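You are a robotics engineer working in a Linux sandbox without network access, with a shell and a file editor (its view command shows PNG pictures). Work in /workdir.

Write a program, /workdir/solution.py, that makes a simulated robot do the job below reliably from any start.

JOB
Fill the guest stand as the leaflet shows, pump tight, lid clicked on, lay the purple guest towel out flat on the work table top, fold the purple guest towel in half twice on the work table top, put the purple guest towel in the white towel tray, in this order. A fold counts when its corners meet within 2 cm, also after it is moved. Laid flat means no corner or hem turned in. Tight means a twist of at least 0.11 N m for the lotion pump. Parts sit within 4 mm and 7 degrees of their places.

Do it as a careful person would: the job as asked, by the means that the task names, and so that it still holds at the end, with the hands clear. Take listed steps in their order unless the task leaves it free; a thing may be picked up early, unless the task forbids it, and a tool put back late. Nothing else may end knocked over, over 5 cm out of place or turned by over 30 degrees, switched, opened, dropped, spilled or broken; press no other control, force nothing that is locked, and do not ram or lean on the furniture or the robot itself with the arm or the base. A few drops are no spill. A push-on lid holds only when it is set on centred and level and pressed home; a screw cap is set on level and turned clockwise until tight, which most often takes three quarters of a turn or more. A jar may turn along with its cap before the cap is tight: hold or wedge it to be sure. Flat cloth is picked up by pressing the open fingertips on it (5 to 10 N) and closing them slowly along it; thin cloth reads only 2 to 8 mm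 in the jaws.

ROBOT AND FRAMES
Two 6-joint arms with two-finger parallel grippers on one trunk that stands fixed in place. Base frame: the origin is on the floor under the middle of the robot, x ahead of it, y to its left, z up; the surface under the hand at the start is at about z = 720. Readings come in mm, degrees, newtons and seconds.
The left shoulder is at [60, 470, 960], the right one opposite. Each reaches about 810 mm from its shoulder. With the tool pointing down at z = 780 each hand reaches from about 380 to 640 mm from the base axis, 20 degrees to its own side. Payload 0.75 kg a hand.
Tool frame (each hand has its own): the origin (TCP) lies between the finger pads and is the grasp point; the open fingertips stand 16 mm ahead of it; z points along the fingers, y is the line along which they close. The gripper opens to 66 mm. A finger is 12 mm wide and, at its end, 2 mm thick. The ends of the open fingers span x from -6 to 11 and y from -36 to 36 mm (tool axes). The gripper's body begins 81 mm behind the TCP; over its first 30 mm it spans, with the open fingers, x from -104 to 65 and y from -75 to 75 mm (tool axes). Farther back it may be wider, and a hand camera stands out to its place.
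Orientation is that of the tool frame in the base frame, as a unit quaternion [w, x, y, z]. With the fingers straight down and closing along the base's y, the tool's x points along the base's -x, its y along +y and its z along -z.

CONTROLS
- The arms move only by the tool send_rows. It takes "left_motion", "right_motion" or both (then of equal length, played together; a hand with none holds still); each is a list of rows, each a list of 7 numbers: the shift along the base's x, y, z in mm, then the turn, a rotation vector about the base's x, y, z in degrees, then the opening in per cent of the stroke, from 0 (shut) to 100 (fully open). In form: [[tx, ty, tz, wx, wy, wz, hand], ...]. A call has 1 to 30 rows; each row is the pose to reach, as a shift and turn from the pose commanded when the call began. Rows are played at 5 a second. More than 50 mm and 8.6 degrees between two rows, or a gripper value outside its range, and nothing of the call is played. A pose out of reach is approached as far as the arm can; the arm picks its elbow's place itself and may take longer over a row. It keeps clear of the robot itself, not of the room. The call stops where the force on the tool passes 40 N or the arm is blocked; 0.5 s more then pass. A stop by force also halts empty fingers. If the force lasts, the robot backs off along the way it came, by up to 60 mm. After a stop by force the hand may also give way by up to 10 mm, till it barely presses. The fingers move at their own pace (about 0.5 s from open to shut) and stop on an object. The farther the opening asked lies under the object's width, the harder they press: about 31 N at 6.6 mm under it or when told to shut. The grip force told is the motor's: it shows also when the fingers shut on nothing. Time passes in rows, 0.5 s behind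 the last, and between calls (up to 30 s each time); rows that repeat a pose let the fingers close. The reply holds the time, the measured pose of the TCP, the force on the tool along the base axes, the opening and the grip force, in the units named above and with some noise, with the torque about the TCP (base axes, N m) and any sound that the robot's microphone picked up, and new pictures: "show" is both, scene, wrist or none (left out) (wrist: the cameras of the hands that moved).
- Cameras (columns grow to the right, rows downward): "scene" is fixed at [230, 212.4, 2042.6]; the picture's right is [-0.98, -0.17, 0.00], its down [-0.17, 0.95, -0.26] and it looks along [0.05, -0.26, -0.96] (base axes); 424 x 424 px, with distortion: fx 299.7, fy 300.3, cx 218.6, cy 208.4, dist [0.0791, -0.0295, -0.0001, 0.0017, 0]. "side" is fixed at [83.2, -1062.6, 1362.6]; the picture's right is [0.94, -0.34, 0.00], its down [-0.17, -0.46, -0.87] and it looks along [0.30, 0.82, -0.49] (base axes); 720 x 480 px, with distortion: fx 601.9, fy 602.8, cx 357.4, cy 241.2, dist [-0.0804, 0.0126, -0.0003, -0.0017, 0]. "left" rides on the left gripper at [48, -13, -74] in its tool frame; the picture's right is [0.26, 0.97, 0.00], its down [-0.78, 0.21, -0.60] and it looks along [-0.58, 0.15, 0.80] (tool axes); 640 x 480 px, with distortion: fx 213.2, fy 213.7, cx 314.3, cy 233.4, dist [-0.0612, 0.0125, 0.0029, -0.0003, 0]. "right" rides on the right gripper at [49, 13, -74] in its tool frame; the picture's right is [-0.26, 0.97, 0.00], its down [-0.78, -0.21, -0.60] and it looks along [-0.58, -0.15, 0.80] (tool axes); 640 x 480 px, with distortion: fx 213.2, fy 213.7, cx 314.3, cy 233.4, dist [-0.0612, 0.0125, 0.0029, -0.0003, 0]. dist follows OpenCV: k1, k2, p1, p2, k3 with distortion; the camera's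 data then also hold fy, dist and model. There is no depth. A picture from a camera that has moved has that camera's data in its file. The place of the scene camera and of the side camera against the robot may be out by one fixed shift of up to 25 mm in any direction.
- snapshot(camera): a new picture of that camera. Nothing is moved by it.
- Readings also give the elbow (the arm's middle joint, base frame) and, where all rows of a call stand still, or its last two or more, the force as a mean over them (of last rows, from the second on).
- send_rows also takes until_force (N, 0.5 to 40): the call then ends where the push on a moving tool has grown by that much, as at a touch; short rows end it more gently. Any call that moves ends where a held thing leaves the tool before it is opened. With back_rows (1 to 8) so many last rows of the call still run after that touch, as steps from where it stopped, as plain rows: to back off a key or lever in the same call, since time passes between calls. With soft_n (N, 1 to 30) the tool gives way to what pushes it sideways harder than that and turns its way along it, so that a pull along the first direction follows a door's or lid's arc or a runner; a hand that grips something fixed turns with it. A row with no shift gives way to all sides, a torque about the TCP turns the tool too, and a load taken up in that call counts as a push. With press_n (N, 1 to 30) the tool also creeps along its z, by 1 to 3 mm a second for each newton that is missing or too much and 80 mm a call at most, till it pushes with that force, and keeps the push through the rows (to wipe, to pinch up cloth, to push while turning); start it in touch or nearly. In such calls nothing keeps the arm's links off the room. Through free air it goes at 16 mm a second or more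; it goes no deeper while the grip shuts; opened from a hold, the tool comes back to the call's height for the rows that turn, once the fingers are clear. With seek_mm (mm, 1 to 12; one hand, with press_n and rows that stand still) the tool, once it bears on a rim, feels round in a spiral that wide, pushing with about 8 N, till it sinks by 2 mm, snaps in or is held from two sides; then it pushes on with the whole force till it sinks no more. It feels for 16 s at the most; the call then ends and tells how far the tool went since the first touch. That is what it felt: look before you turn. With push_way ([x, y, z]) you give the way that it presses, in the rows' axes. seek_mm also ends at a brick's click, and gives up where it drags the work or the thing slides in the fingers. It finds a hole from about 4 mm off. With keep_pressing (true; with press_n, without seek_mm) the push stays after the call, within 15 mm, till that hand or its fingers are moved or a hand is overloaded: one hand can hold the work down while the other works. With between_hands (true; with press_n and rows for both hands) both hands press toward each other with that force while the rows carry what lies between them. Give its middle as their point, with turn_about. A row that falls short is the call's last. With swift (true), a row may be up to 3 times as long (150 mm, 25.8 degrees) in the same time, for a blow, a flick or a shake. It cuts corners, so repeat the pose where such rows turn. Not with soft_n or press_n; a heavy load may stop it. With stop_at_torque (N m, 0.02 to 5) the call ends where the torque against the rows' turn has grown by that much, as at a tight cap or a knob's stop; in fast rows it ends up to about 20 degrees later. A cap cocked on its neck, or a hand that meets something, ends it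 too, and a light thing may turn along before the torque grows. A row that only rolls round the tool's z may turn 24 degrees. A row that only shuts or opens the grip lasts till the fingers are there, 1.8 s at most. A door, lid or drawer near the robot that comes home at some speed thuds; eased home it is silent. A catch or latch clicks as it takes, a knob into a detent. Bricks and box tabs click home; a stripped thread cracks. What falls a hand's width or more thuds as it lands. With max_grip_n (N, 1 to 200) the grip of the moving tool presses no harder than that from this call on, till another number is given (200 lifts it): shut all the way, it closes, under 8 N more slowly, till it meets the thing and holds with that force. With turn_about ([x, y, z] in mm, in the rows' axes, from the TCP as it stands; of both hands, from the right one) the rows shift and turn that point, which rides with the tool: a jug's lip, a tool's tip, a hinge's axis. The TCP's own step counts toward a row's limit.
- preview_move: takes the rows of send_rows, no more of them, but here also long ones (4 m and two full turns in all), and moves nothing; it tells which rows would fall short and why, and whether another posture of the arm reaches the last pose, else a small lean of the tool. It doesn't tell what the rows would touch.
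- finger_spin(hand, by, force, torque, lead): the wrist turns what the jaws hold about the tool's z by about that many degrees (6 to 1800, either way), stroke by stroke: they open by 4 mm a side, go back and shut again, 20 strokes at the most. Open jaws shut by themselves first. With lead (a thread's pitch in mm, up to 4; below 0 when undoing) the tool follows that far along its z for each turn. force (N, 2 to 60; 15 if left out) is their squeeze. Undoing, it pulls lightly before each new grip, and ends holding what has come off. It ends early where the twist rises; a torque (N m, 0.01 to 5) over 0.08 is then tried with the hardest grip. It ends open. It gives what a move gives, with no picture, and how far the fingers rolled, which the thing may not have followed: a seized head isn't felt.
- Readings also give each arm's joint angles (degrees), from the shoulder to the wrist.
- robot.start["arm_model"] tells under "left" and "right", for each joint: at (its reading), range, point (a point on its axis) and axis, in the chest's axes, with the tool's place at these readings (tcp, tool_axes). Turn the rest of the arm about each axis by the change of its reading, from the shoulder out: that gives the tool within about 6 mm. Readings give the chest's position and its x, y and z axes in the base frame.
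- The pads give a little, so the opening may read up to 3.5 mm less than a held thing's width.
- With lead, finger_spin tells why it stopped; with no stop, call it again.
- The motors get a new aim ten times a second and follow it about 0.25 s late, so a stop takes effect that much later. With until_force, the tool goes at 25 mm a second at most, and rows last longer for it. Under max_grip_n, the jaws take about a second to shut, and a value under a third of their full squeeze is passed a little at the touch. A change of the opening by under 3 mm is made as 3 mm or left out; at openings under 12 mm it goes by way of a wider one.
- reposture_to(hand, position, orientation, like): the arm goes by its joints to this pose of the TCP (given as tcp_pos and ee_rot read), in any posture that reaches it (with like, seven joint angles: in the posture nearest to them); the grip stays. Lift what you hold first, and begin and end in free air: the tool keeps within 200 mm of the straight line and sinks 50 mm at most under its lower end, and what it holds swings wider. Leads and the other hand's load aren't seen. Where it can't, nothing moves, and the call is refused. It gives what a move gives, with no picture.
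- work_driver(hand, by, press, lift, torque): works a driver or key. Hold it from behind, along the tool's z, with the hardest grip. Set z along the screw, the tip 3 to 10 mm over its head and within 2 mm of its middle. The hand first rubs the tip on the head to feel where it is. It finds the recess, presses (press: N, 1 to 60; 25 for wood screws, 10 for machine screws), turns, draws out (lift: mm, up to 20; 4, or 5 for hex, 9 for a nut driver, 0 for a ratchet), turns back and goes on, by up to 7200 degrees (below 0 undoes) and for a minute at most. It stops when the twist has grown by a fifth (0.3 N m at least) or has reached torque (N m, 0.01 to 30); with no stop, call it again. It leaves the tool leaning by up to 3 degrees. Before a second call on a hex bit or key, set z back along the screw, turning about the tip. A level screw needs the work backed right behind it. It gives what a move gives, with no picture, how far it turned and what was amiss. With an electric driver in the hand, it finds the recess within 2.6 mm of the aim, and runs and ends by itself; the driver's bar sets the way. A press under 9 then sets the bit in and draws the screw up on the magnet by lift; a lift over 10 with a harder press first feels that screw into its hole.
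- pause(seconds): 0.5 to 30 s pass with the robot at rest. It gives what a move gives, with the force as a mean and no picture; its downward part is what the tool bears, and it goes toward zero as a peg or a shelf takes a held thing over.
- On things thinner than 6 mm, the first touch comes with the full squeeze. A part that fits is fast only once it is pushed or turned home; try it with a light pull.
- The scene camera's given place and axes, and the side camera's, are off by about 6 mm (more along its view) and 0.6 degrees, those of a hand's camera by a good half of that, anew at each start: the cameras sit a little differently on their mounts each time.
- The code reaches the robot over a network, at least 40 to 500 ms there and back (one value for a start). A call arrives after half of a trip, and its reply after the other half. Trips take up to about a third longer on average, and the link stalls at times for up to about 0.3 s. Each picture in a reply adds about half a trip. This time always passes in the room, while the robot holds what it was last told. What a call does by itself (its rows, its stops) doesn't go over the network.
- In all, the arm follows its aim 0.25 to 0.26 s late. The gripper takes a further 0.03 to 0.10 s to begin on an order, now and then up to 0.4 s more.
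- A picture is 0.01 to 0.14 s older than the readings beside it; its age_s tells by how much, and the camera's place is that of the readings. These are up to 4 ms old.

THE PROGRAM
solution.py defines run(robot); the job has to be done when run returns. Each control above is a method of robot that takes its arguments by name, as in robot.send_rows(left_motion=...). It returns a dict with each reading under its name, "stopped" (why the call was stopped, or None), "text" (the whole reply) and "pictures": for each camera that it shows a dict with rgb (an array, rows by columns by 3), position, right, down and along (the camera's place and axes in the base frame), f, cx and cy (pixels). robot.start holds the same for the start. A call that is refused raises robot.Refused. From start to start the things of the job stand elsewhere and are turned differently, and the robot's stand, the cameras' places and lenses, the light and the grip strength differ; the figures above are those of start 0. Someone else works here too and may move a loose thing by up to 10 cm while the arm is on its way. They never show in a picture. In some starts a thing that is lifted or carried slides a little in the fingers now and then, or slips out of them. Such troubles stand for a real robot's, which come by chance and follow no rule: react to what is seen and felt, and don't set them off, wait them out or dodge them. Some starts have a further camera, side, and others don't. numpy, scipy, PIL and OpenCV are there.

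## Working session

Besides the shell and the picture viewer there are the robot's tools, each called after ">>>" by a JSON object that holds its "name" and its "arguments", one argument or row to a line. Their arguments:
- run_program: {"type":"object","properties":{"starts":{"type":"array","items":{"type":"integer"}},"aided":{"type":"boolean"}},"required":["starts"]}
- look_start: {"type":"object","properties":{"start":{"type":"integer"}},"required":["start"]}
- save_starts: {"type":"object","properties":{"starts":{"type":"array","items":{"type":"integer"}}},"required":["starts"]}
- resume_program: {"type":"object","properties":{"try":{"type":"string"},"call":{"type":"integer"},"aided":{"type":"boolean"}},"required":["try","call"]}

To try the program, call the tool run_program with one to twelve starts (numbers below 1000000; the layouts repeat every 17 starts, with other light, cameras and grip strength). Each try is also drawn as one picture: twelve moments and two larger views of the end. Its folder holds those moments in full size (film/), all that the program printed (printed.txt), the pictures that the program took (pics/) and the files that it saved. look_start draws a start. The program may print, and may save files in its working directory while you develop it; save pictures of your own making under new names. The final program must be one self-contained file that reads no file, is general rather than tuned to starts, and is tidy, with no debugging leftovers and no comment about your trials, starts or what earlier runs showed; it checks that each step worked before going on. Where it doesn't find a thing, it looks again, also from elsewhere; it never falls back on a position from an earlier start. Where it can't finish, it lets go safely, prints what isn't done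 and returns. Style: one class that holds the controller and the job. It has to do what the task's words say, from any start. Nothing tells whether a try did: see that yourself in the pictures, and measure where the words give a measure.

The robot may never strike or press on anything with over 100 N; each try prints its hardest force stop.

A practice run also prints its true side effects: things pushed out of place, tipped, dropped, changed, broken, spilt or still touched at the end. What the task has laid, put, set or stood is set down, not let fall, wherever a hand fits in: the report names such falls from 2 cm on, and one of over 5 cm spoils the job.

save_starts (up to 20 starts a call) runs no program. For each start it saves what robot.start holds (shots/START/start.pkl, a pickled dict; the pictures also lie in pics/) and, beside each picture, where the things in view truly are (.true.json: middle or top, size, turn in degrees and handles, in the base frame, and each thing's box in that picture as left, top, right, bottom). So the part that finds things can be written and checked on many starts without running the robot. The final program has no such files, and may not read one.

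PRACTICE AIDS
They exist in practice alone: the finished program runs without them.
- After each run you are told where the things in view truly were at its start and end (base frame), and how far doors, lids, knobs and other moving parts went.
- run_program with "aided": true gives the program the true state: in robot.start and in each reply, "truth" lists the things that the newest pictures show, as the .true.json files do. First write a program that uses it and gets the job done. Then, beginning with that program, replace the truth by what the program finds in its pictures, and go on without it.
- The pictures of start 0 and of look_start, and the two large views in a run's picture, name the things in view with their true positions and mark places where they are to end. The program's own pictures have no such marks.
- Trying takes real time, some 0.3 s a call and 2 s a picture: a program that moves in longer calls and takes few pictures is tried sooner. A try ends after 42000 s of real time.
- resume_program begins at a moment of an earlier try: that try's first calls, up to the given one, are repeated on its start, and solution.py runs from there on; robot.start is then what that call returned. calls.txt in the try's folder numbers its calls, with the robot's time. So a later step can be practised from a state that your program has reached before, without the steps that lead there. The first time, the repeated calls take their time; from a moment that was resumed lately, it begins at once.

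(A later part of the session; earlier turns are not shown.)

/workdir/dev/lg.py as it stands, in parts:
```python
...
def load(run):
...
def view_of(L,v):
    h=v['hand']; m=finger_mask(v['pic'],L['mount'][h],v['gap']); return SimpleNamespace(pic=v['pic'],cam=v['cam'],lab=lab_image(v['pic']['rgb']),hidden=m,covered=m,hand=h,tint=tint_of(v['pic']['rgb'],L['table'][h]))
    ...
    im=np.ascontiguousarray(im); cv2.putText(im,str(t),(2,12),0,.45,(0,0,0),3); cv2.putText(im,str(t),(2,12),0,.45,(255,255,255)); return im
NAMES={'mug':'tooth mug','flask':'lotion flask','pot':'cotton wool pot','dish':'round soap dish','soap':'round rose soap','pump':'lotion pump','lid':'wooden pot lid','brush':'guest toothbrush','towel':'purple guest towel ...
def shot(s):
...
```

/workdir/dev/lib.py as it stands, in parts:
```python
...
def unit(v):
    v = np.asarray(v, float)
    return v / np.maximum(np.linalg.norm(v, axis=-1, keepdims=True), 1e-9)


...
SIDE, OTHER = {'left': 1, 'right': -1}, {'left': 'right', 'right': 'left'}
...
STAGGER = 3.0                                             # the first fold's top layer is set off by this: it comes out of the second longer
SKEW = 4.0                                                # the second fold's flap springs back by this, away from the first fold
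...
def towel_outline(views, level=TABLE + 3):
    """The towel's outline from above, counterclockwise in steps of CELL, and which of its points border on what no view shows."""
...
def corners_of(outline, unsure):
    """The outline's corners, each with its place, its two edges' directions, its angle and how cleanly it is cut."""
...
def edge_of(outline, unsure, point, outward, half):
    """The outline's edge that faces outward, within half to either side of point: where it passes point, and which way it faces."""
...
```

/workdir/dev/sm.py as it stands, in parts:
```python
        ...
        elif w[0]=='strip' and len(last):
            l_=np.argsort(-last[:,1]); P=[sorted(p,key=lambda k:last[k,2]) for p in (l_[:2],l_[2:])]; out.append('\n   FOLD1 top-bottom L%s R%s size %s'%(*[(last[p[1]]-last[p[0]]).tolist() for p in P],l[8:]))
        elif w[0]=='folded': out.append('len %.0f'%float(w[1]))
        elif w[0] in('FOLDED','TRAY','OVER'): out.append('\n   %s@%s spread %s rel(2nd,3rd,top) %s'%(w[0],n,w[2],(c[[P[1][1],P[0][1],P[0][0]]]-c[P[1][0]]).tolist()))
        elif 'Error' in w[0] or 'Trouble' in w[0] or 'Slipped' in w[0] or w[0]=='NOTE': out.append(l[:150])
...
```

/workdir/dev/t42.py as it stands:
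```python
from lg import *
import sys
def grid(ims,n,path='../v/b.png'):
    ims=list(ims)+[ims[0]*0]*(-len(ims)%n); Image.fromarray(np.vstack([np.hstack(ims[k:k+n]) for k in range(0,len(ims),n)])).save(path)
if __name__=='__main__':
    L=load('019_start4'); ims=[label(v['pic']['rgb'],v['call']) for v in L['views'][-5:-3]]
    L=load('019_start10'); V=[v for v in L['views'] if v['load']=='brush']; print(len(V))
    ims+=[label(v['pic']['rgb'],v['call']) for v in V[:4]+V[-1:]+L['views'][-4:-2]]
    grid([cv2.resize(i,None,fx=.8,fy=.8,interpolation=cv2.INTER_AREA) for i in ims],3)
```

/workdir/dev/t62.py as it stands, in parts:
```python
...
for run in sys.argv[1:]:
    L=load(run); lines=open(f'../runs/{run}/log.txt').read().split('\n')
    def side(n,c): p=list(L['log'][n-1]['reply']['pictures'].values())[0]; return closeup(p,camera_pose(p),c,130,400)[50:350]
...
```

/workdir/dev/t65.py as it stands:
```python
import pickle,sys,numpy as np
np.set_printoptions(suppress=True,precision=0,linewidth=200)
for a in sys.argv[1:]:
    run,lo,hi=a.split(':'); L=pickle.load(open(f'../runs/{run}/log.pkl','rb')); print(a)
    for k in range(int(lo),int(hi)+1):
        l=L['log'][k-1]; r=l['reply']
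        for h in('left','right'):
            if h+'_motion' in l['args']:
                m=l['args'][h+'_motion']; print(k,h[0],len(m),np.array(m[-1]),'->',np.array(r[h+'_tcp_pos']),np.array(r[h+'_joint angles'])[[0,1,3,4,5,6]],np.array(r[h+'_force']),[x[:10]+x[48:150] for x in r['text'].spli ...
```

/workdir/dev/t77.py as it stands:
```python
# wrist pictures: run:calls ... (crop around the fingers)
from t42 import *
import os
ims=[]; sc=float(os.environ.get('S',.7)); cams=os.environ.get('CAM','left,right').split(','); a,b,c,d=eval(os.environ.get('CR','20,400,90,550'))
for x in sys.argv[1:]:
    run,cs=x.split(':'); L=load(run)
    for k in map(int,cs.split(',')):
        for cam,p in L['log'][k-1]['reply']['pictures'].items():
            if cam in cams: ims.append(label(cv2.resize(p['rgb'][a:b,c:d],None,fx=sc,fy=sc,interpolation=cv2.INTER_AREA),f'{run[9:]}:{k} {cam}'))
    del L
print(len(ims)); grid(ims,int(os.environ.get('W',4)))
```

View /workdir/v/b.png

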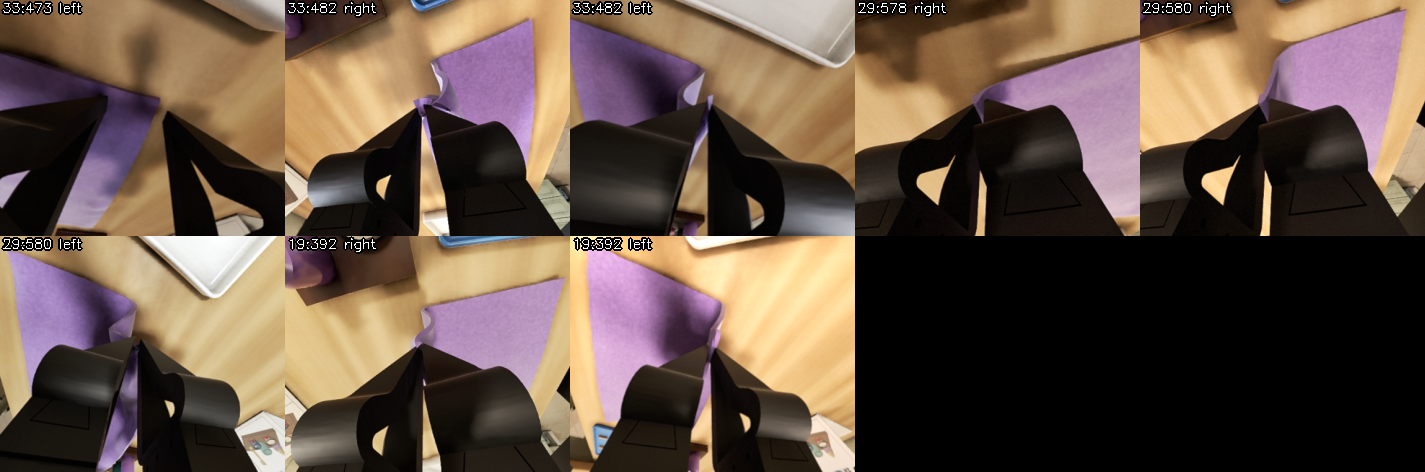

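```bash
cd /workdir/dev; sed -n '/^seen 403/,/^seen 430/p' ../runs/052_start19/log.txt | grep "^down\|NOTE\|^seen"| cut -c1-150;  sed -n '/^seen 591/,/^TRAY/p' ../runs/052_start29/log.txt | grep "^down\|NOTE\|FOLD" | cut -c1-150; sed -n '/^seen 456/,/^TRAY/p' ../runs/052_start22/log.txt | grep "^down\|NOTE\|FOLD" | cut -c1-150; sed -n '/^seen 730/,/^FOLDED/p' ../runs/052_start33/log.txt | grep "^down\|NOTE\|FOLD" | cut -c1-150; python t65.py 052_start19:409:418 052_start29:611:614| cut -c1-120; CAM=left,side S=.7 W=4 python t77.py 052_start19:411,412,414,415,421 052_start22:464,465,468
```

```text
seen 403 (403) [[263, 48, 741], [283, -300, 733], [280, -303, 727], [260, 48, 728]] 0.51 742.0 gap 64.1 66.1
NOTE aside [-0.  0.] 7.4
NOTE h 122 short 8
down 412 (412) [[277, -126, 763], [269, -161, 732], [265, -163, 726], [288, -116, 756]] 0.27 781.0 gap 7.0 66.1
NOTE h 127 short 6
down 415 (415) [[279, -141, 762], [270, -171, 732], [267, -174, 726], [287, -134, 751]] 0.27 782.0 gap 7.0 66.1
NOTE h 133 short 13
down 418 (418) [[279, -148, 756], [270, -181, 732], [267, -183, 726], [285, -141, 744]] 0.28 782.0 gap 6.8 66.1
NOTE h 142 short 14
down 421 (421) [[278, -149, 761], [271, -193, 732], [268, -196, 726], [280, -146, 748]] 0.28 785.0 gap 6.7 66.1
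NOTE h 152 short 9
down 424 (424) [[281, -167, 757], [272, -202, 732], [270, -205, 726], [253, -102, 725]] 0.3 767.0 gap 6.5 66.1
NOTE an arm was stopped: the way is out of reach 426
seen 430 (430) [[280, -154, 738], [271, -170, 731], [268, -173, 725], [254, -71, 725]] 0.31 774.0 gap 64.8 66.1
NOTE aside [-0.  0.] 6.5
NOTE h 122 short 6
down 602 (602) [[252, -126, 766], [241, -149, 736], [268, -153, 723], [271, -83, 750]] 0.26 784.0 gap 6.5 65.5
NOTE h 134 short 8
down 605 (605) [[258, -142, 761], [242, -161, 736], [269, -165, 723], [280, -95, 747]] 0.26 782.0 gap 6.5 65.5
NOTE h 143 short 8
down 608 (608) [[254, -154, 761], [242, -175, 736], [268, -181, 723], [279, -111, 748]] 0.27 785.0 gap 6.5 65.5
NOTE h 157 short 4
down 611 (611) [[256, -174, 761], [241, -185, 737], [266, -192, 723], [281, -132, 748]] 0.26 787.0 gap 6.2 65.5
FOLDED SPREAD 28.0 618 (618) [[257, -206, 735], [240, -186, 737], [266, -193, 723], [267, -195, 741]] 0.29 757.0 gap 66.0 65.5
NOTE aside [0. 0.] 7.0
NOTE h 122 short 4
down 465 (465) [[306, -84, 748], [292, -153, 723], [287, -144, 729], [301, -89, 767]] 0.25 772.0 gap 6.7 64.0
NOTE h 124 short 3
down 468 (468) [[307, -95, 748], [293, -161, 723], [288, -152, 729], [302, -98, 765]] 0.25 770.0 gap 6.2 64.0
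FOLDED SPREAD 22.0 474 (474) [[305, -157, 744], [293, -162, 723], [288, -154, 728], [302, -171, 733]] 0.27 756.0 gap 65.9 64.0
NOTE aside [-0.  0.] 6.8
NOTE h 130 short -4
down 741 (741) [[322, -82, 744], [322, -140, 730], [309, -132, 740], [329, -82, 751]] 0.25 776.0 gap 6.8 63.9
FOLDED SPREAD 41.0 747 (747) [[325, -147, 745], [324, -142, 726], [311, -135, 736], [338, -166, 729]] 0.28 763.0 gap 66.0 63.9
052_start19:409:418
409 l 6 [  5. -13.  39.  -2.  -1.   0.   0.] -> [331.  36. 758.] [59. 46. 78. -2. 54. 63.] [ 2. -1. -3.] 
410 l 23 [ 1.  9. 93.  2.  1.  0.  0.] -> [332.  42. 854.] [58. 37. 74. -2. 69. 63.] [-3.  5. -1.] 
411 l 19 [   1. -157.  -86.  -19.   -9.   -3.    0.] -> [ 333. -111.  757.] [65. 62. 48. -2. 50. 68.] [-0.  2. -1.] 
413 l 14 [ -9. 123.  94.  18.   8.  -0.   0.] -> [327.   8. 857.] [60. 42. 65. -2. 73. 61.] [ 1. -3. -1.] 
414 l 17 [  10. -136.  -93.  -22.   -9.    1.    0.] -> [ 335. -124.  758.] [66. 63. 47. -1. 47. 68.] [-0.  2. -2.] 
416 l 14 [ -4. 125.  95.  22.   9.   1.   0.] -> [333.  -4. 860.] [61. 45. 58. -2. 77. 65.] [ 4. -8. -0.] 
417 l 17 [   3. -130. -101.  -26.  -11.   -2.    0.] -> [ 334. -130.  753.] [66. 62. 51. -2. 40. 69.] [ 0. -1. -1.] 
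052_start29:611:614
612 l 7 [ -5. -20.   7.  -9.  -3.  -1.  64.] -> [ 318. -176.  764.] [68. 62. 56. -1. 19. 58.] [ 1. -2. -1.] 
613 l 17 [ -2. -23.  80.   0.   0.   1.  64.] -> [ 308. -184.  780.] [69. 59. 65. 20.  2. 37.] [ 7. -8. -5.] ["left hand
614 l 9 [  9. -13.  53.  11.   4.   2.  64.] -> [ 317. -200.  840.] [70. 60. 44. -3. 34. 61.] [ 3. -6.  0.] 
8
```

View /workdir/v/b.png

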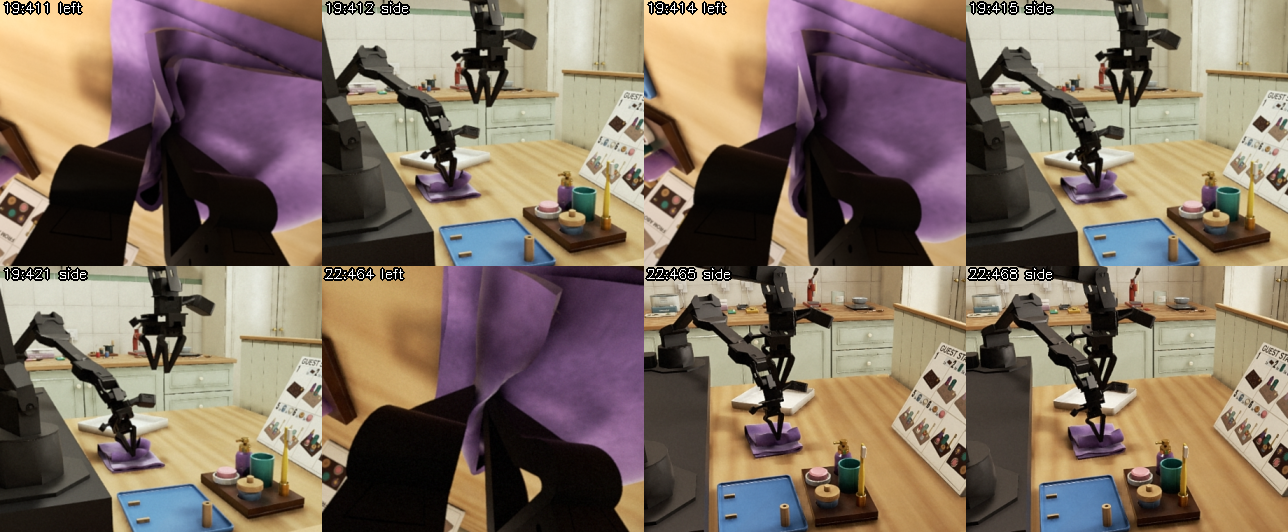

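```bash
cd /workdir/dev; for r in 045 046 047 048 049 050; do python sm.py $r | grep -A1 "NOTE h" | sed 's/NOTE aside \[[^]]*\]//; s/NOTE //g; s/STOP[0-9]* [a-z ]*//g; s/rel(2nd,3rd,top)//; s/FOLD1 top-bottom//' | cut -c1-150 | grep -v "^--" | paste - - | sed 's/  */ /g'; grep -h "^BITE\|^STAGGER" $(ls -d ../runs/${r}_* | head -1)/solution.py | cut -c1-30 | paste - -; done
```

```text
BITE, SPRING = 44.0, 51.0     	STAGGER = 3.0                 
BITE, SPRING = 44.0, 51.0     	STAGGER = 3.0                 
 L[-2, -9, 4] R[-14, 2, 14] size [354.4 141.1] 0.91 6.6 h 124 short -8 len 182 	 FOLDED@143 spread 16.0 [[-16, 2, 5], [-8, -12, 16], [-6, -5, 20]] 
BITE, SPRING = 44.0, 41.0     	STAGGER = 3.0                 
 L[-3, -8, 12] R[7, -3, 5] size [364.9 138.2] 0.93 6.5 h 127 short 1 len 180 	 FOLDED@241 spread 20.0 [[7, -1, 6], [11, -17, 16], [12, -7, 19]] 
BITE, SPRING = 44.0, 41.0     	STAGGER = 3.0                 
BITE, SPRING = 44.0, 41.0     	STAGGER = 3.0                 
BITE, SPRING = 44.0, 41.0     	STAGGER = 3.0                 
```

```bash
cd /workdir/dev
sed -n '/^seen 924/,/^seen 990/p;/^seen 1241/,$p' ../runs/052_start33/log.txt | cut -c1-150 | head -34;  python t65.py 052_start33:1242:1250 | cut -c1-120; R=1.8 W=4 python t76.py 052_start33:924,1038,1089,1241 052_start19:430,515,549,588
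```

```text
seen 924 (924) [[515, -232, 723], [281, -138, 723], [275, 111, 724], [609, 5, 723]] 0.83 759.0 gap 66.0 66.0
  pressed left -15 0 [ 1.8 -0.9 -0.7] [0.3, -1.0, 9.2]
  STOP 929 stopped in row 7 (left hand): the held thing left the tool; the commanded pose is now the measured one ['stopped in row 7 (left hand): the 
  closed 2.5
outline 0.83 [([515, -234], 100, 6), ([602, 13], 93, 4), ([260, 109], 89, 5)]
seen 938 (938) [[515, -232, 723], [280, -137, 723], [271, 112, 726], [609, 5, 723]] 0.84 759.0 gap 64.5 66.0
  pressed left -14 0 [ 0.3  0.3 -0.6] [-1.9, 3.2, 12.3]
  STOP 944 stopped in row 5 (left hand): the held thing left the tool; the commanded pose is now the measured one ['stopped in row 5 (left hand): the 
  closed 3.4
outline 0.83 [([273, -169], 108, 7), ([513, -234], 101, 4), ([600, 12], 98, 6), ([260, 109], 89, 4)]
seen 953 (953) [[515, -232, 723], [280, -137, 723], [270, 111, 726], [608, 6, 723]] 0.84 757.0 gap 64.2 66.0
outline 0.83 [([273, -169], 110, 7), ([514, -231], 105, 4), ([601, 11], 95, 5), ([259, 108], 90, 4)]
seen 960 (960) [[515, -232, 723], [280, -137, 723], [270, 111, 726], [608, 6, 723]] 0.84 757.0 gap 64.2 66.0
  pressed left -15 0 [ 0.6  1.7 -1.1] [-0.6, 2.3, 7.6]
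  closed 3.1
outline 0.84 [([514, -233], 103, 5), ([599, 11], 96, 4), ([262, 116], 91, 2)]
seen 976 (976) [[515, -232, 723], [279, -134, 723], [273, 120, 730], [608, 6, 723]] 0.85 757.0 gap 64.2 66.0
  pressed left -17 0 [ 0.3  1.7 -1.8] [-3.3, 4.6, 13.4]
  closed 2.5
outline 0.85 [([512, -235], 99, 6), ([601, 11], 95, 5), ([265, 121], 92, 3)]
seen 990 (990) [[515, -232, 723], [278, -131, 723], [275, 124, 730], [608, 6, 723]] 0.85 758.0 gap 66.0 66.0
seen 1241 (1241) [[257, -186, 733], [279, 152, 730], [549, 147, 723], [521, -204, 723]] 0.97 734.0 gap 66.0 63.5
  sides [354.6 272.6 345.8 264.3]
NOTE given up a corner of the towel could not be taken
052_start33:1242:1250
1242 r 11 [  76. -152.  -27.  -16.    7.   49.  100.] -> [ 525. -284.  957.] [ 24.  30.  66.  -6.  84. -28.] [ 2.  1. -1
1243 l 16 [ 167. -225. -231.    2.    5.  -90.  100.] -> [510. 145. 775.] [ 36.  56.  53.  -2.  73. -56.] [-3.  1.  0.] 
1244 l 16 [-161.  209.  243.   -1.   -6.   90.  100.] -> [ 353.  351. 1028.] [ 24.  -8. 105.  -4.  83.  22.] [-2.  2. -2
1245 r 10 [-154.  -66.   75.    4.   -1.  -48.  100.] -> [ 371. -349. 1040.] [23. -4. 99. -4. 86. 19.] [1. 2. 0.] Traceback (most recent call last):
  File "/workdir/dev/t65.py", line 6, in <module>
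    l=L['log'][k-1]; r=l['reply']
      ~~~~~~~~^^^^^
IndexError: list index out of range
```

View /workdir/v/b.png

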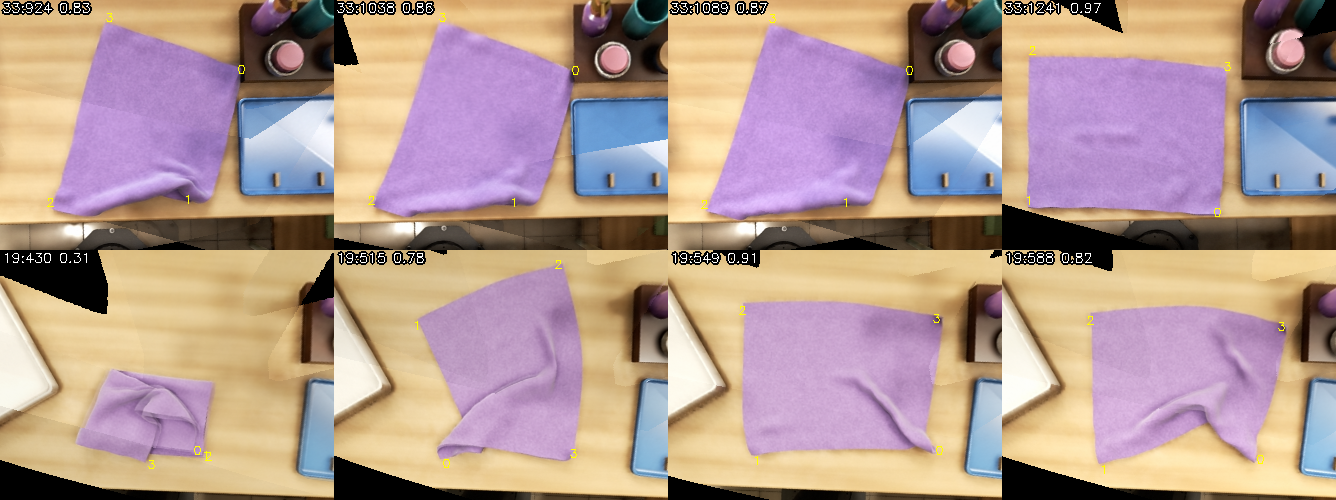

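```bash
cd /workdir/dev; cat > t78.py <<'E'
from lg import *
from t42 import grid
import re
np.set_printoptions(suppress=True,precision=0,linewidth=200)
ims=[]
for run in ('052_start19','052_start22','052_start29','052_start33'):
    L=load(run); txt=open(f'../runs/{run}/log.txt').read()
    for m in re.finditer(r'^top (\[\[.*?\]\]) (\d+) \(\d+\) (\[\[.*\]\])',txt,re.M):
        ends,c,T=np.array(eval(m[1])),int(m[2]),np.array(eval(m[3]),float); left=unit(ends[0]-ends[1]); out=np.array([left[1],-left[0]]); s=''
        for v in [v for v in L['views'] if v['call']==c-1]:
            h=v['hand']; b='white tray' if h=='left' else 'blue tray'; t=v['truth'][NAMES[b]]; off=v['boards'][b][:2,3]-t['centre'][:2]
            p=ends[int(h=='right')]; tr=T[np.argmin(np.linalg.norm(T-np.r_[p,724],axis=1))]; aside=SIDE[h]*left
            w=view_of(L,v); seen=towel_outline([w]); R=[]
            for back,half in((55,35),(35,25)):
                near=edge_of(*seen,p-back*aside,-out,half); tang=np.array([-near[1][1],near[1][0]])
                R+=[(near[0]-tr[:2]-off)@out,(near[0]+tang*((p-near[0])@aside)/(tang@aside)-tr[:2]-off)@out]
            cs=min(corners_of(*seen),key=lambda c:np.linalg.norm(c.point-p),default=None)
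            s+=' %s z%d off%s x %s y %.0f corner %s |'%(h[0],tr[2]-720,off,np.array(R),(p-tr[:2]-off)@left,cs and cs.point-tr[:2]-off)
        print(run[-2:],c,s)
E
python t78.py
```

```text
19 393  l z6 off[-0.  3.] x [-10.  -5.  -8.  -6.] y -5 corner [-2. -2.] | r z10 off[-9.  8.] x [7. 4. 6. 4.] y -7 corner [4. 1.] |
19 395  l z6 off[-0.  3.] x [-6. -1. -4. -1.] y -4 corner [-1. -2.] | r z10 off[-9.  8.] x [9. 6. 9. 9.] y -2 corner [10.  4.] |
22 446  l z3 off[-1.  7.] x [-9. -8. -9. -6.] y -5 corner [-2. -5.] | r z3 off[-0. -2.] x [-6.  1. -3.  0.] y 3 corner [-1. -2.] |
22 448  l z4 off[-1.  7.] x [-3. -1. -2.  1.] y -7 corner [ 4. -7.] | r z3 off[-0. -2.] x [-5.  2. -2.  1.] y 0 corner [ 0. -2.] |
29 581  l z7 off[-0. 10.] x [-2. -0. -1. -2.] y -2 corner [-5. -4.] | r z11 off[-2. -4.] x [-9. -6. -8. -6.] y -5 corner [-6. -5.] |
29 583  l z7 off[-0. 10.] x [-2.  0. -1.  0.] y -2 corner [-1. -3.] | r z12 off[-2. -6.] x [-5. -3. -4. -2.] y 0 corner [-1.  1.] |
33 483  l z5 off[-6.  4.] x [ 2. -1.  1. -2.] y -1 corner [-2. -7.] | r z3 off[ 2. -0.] x [-18.  -9. -14.  -8.] y 1 corner [-7. -6.] |
33 485  l z6 off[-6.  4.] x [5. 4. 4. 4.] y -0 corner [ 3. -2.] | r z3 off[ 2. -1.] x [-14.  -6. -11.  -6.] y 4 corner [-5. -1.] |
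33 720  l z7 off[-6.  3.] x [ 0. -3. -1. -1.] y -4 corner [ 1. -7.] | r z15 off[1. 2.] x [-18. -14. -17. -13.] y -7 corner [-12.  -9.] |
33 722  l z7 off[-6.  3.] x [3. 2. 3. 4.] y -3 corner [ 5. -4.] | r z15 off[ 1. -0.] x [-16. -10. -14. -10.] y -4 corner [-8. -6.] |
```

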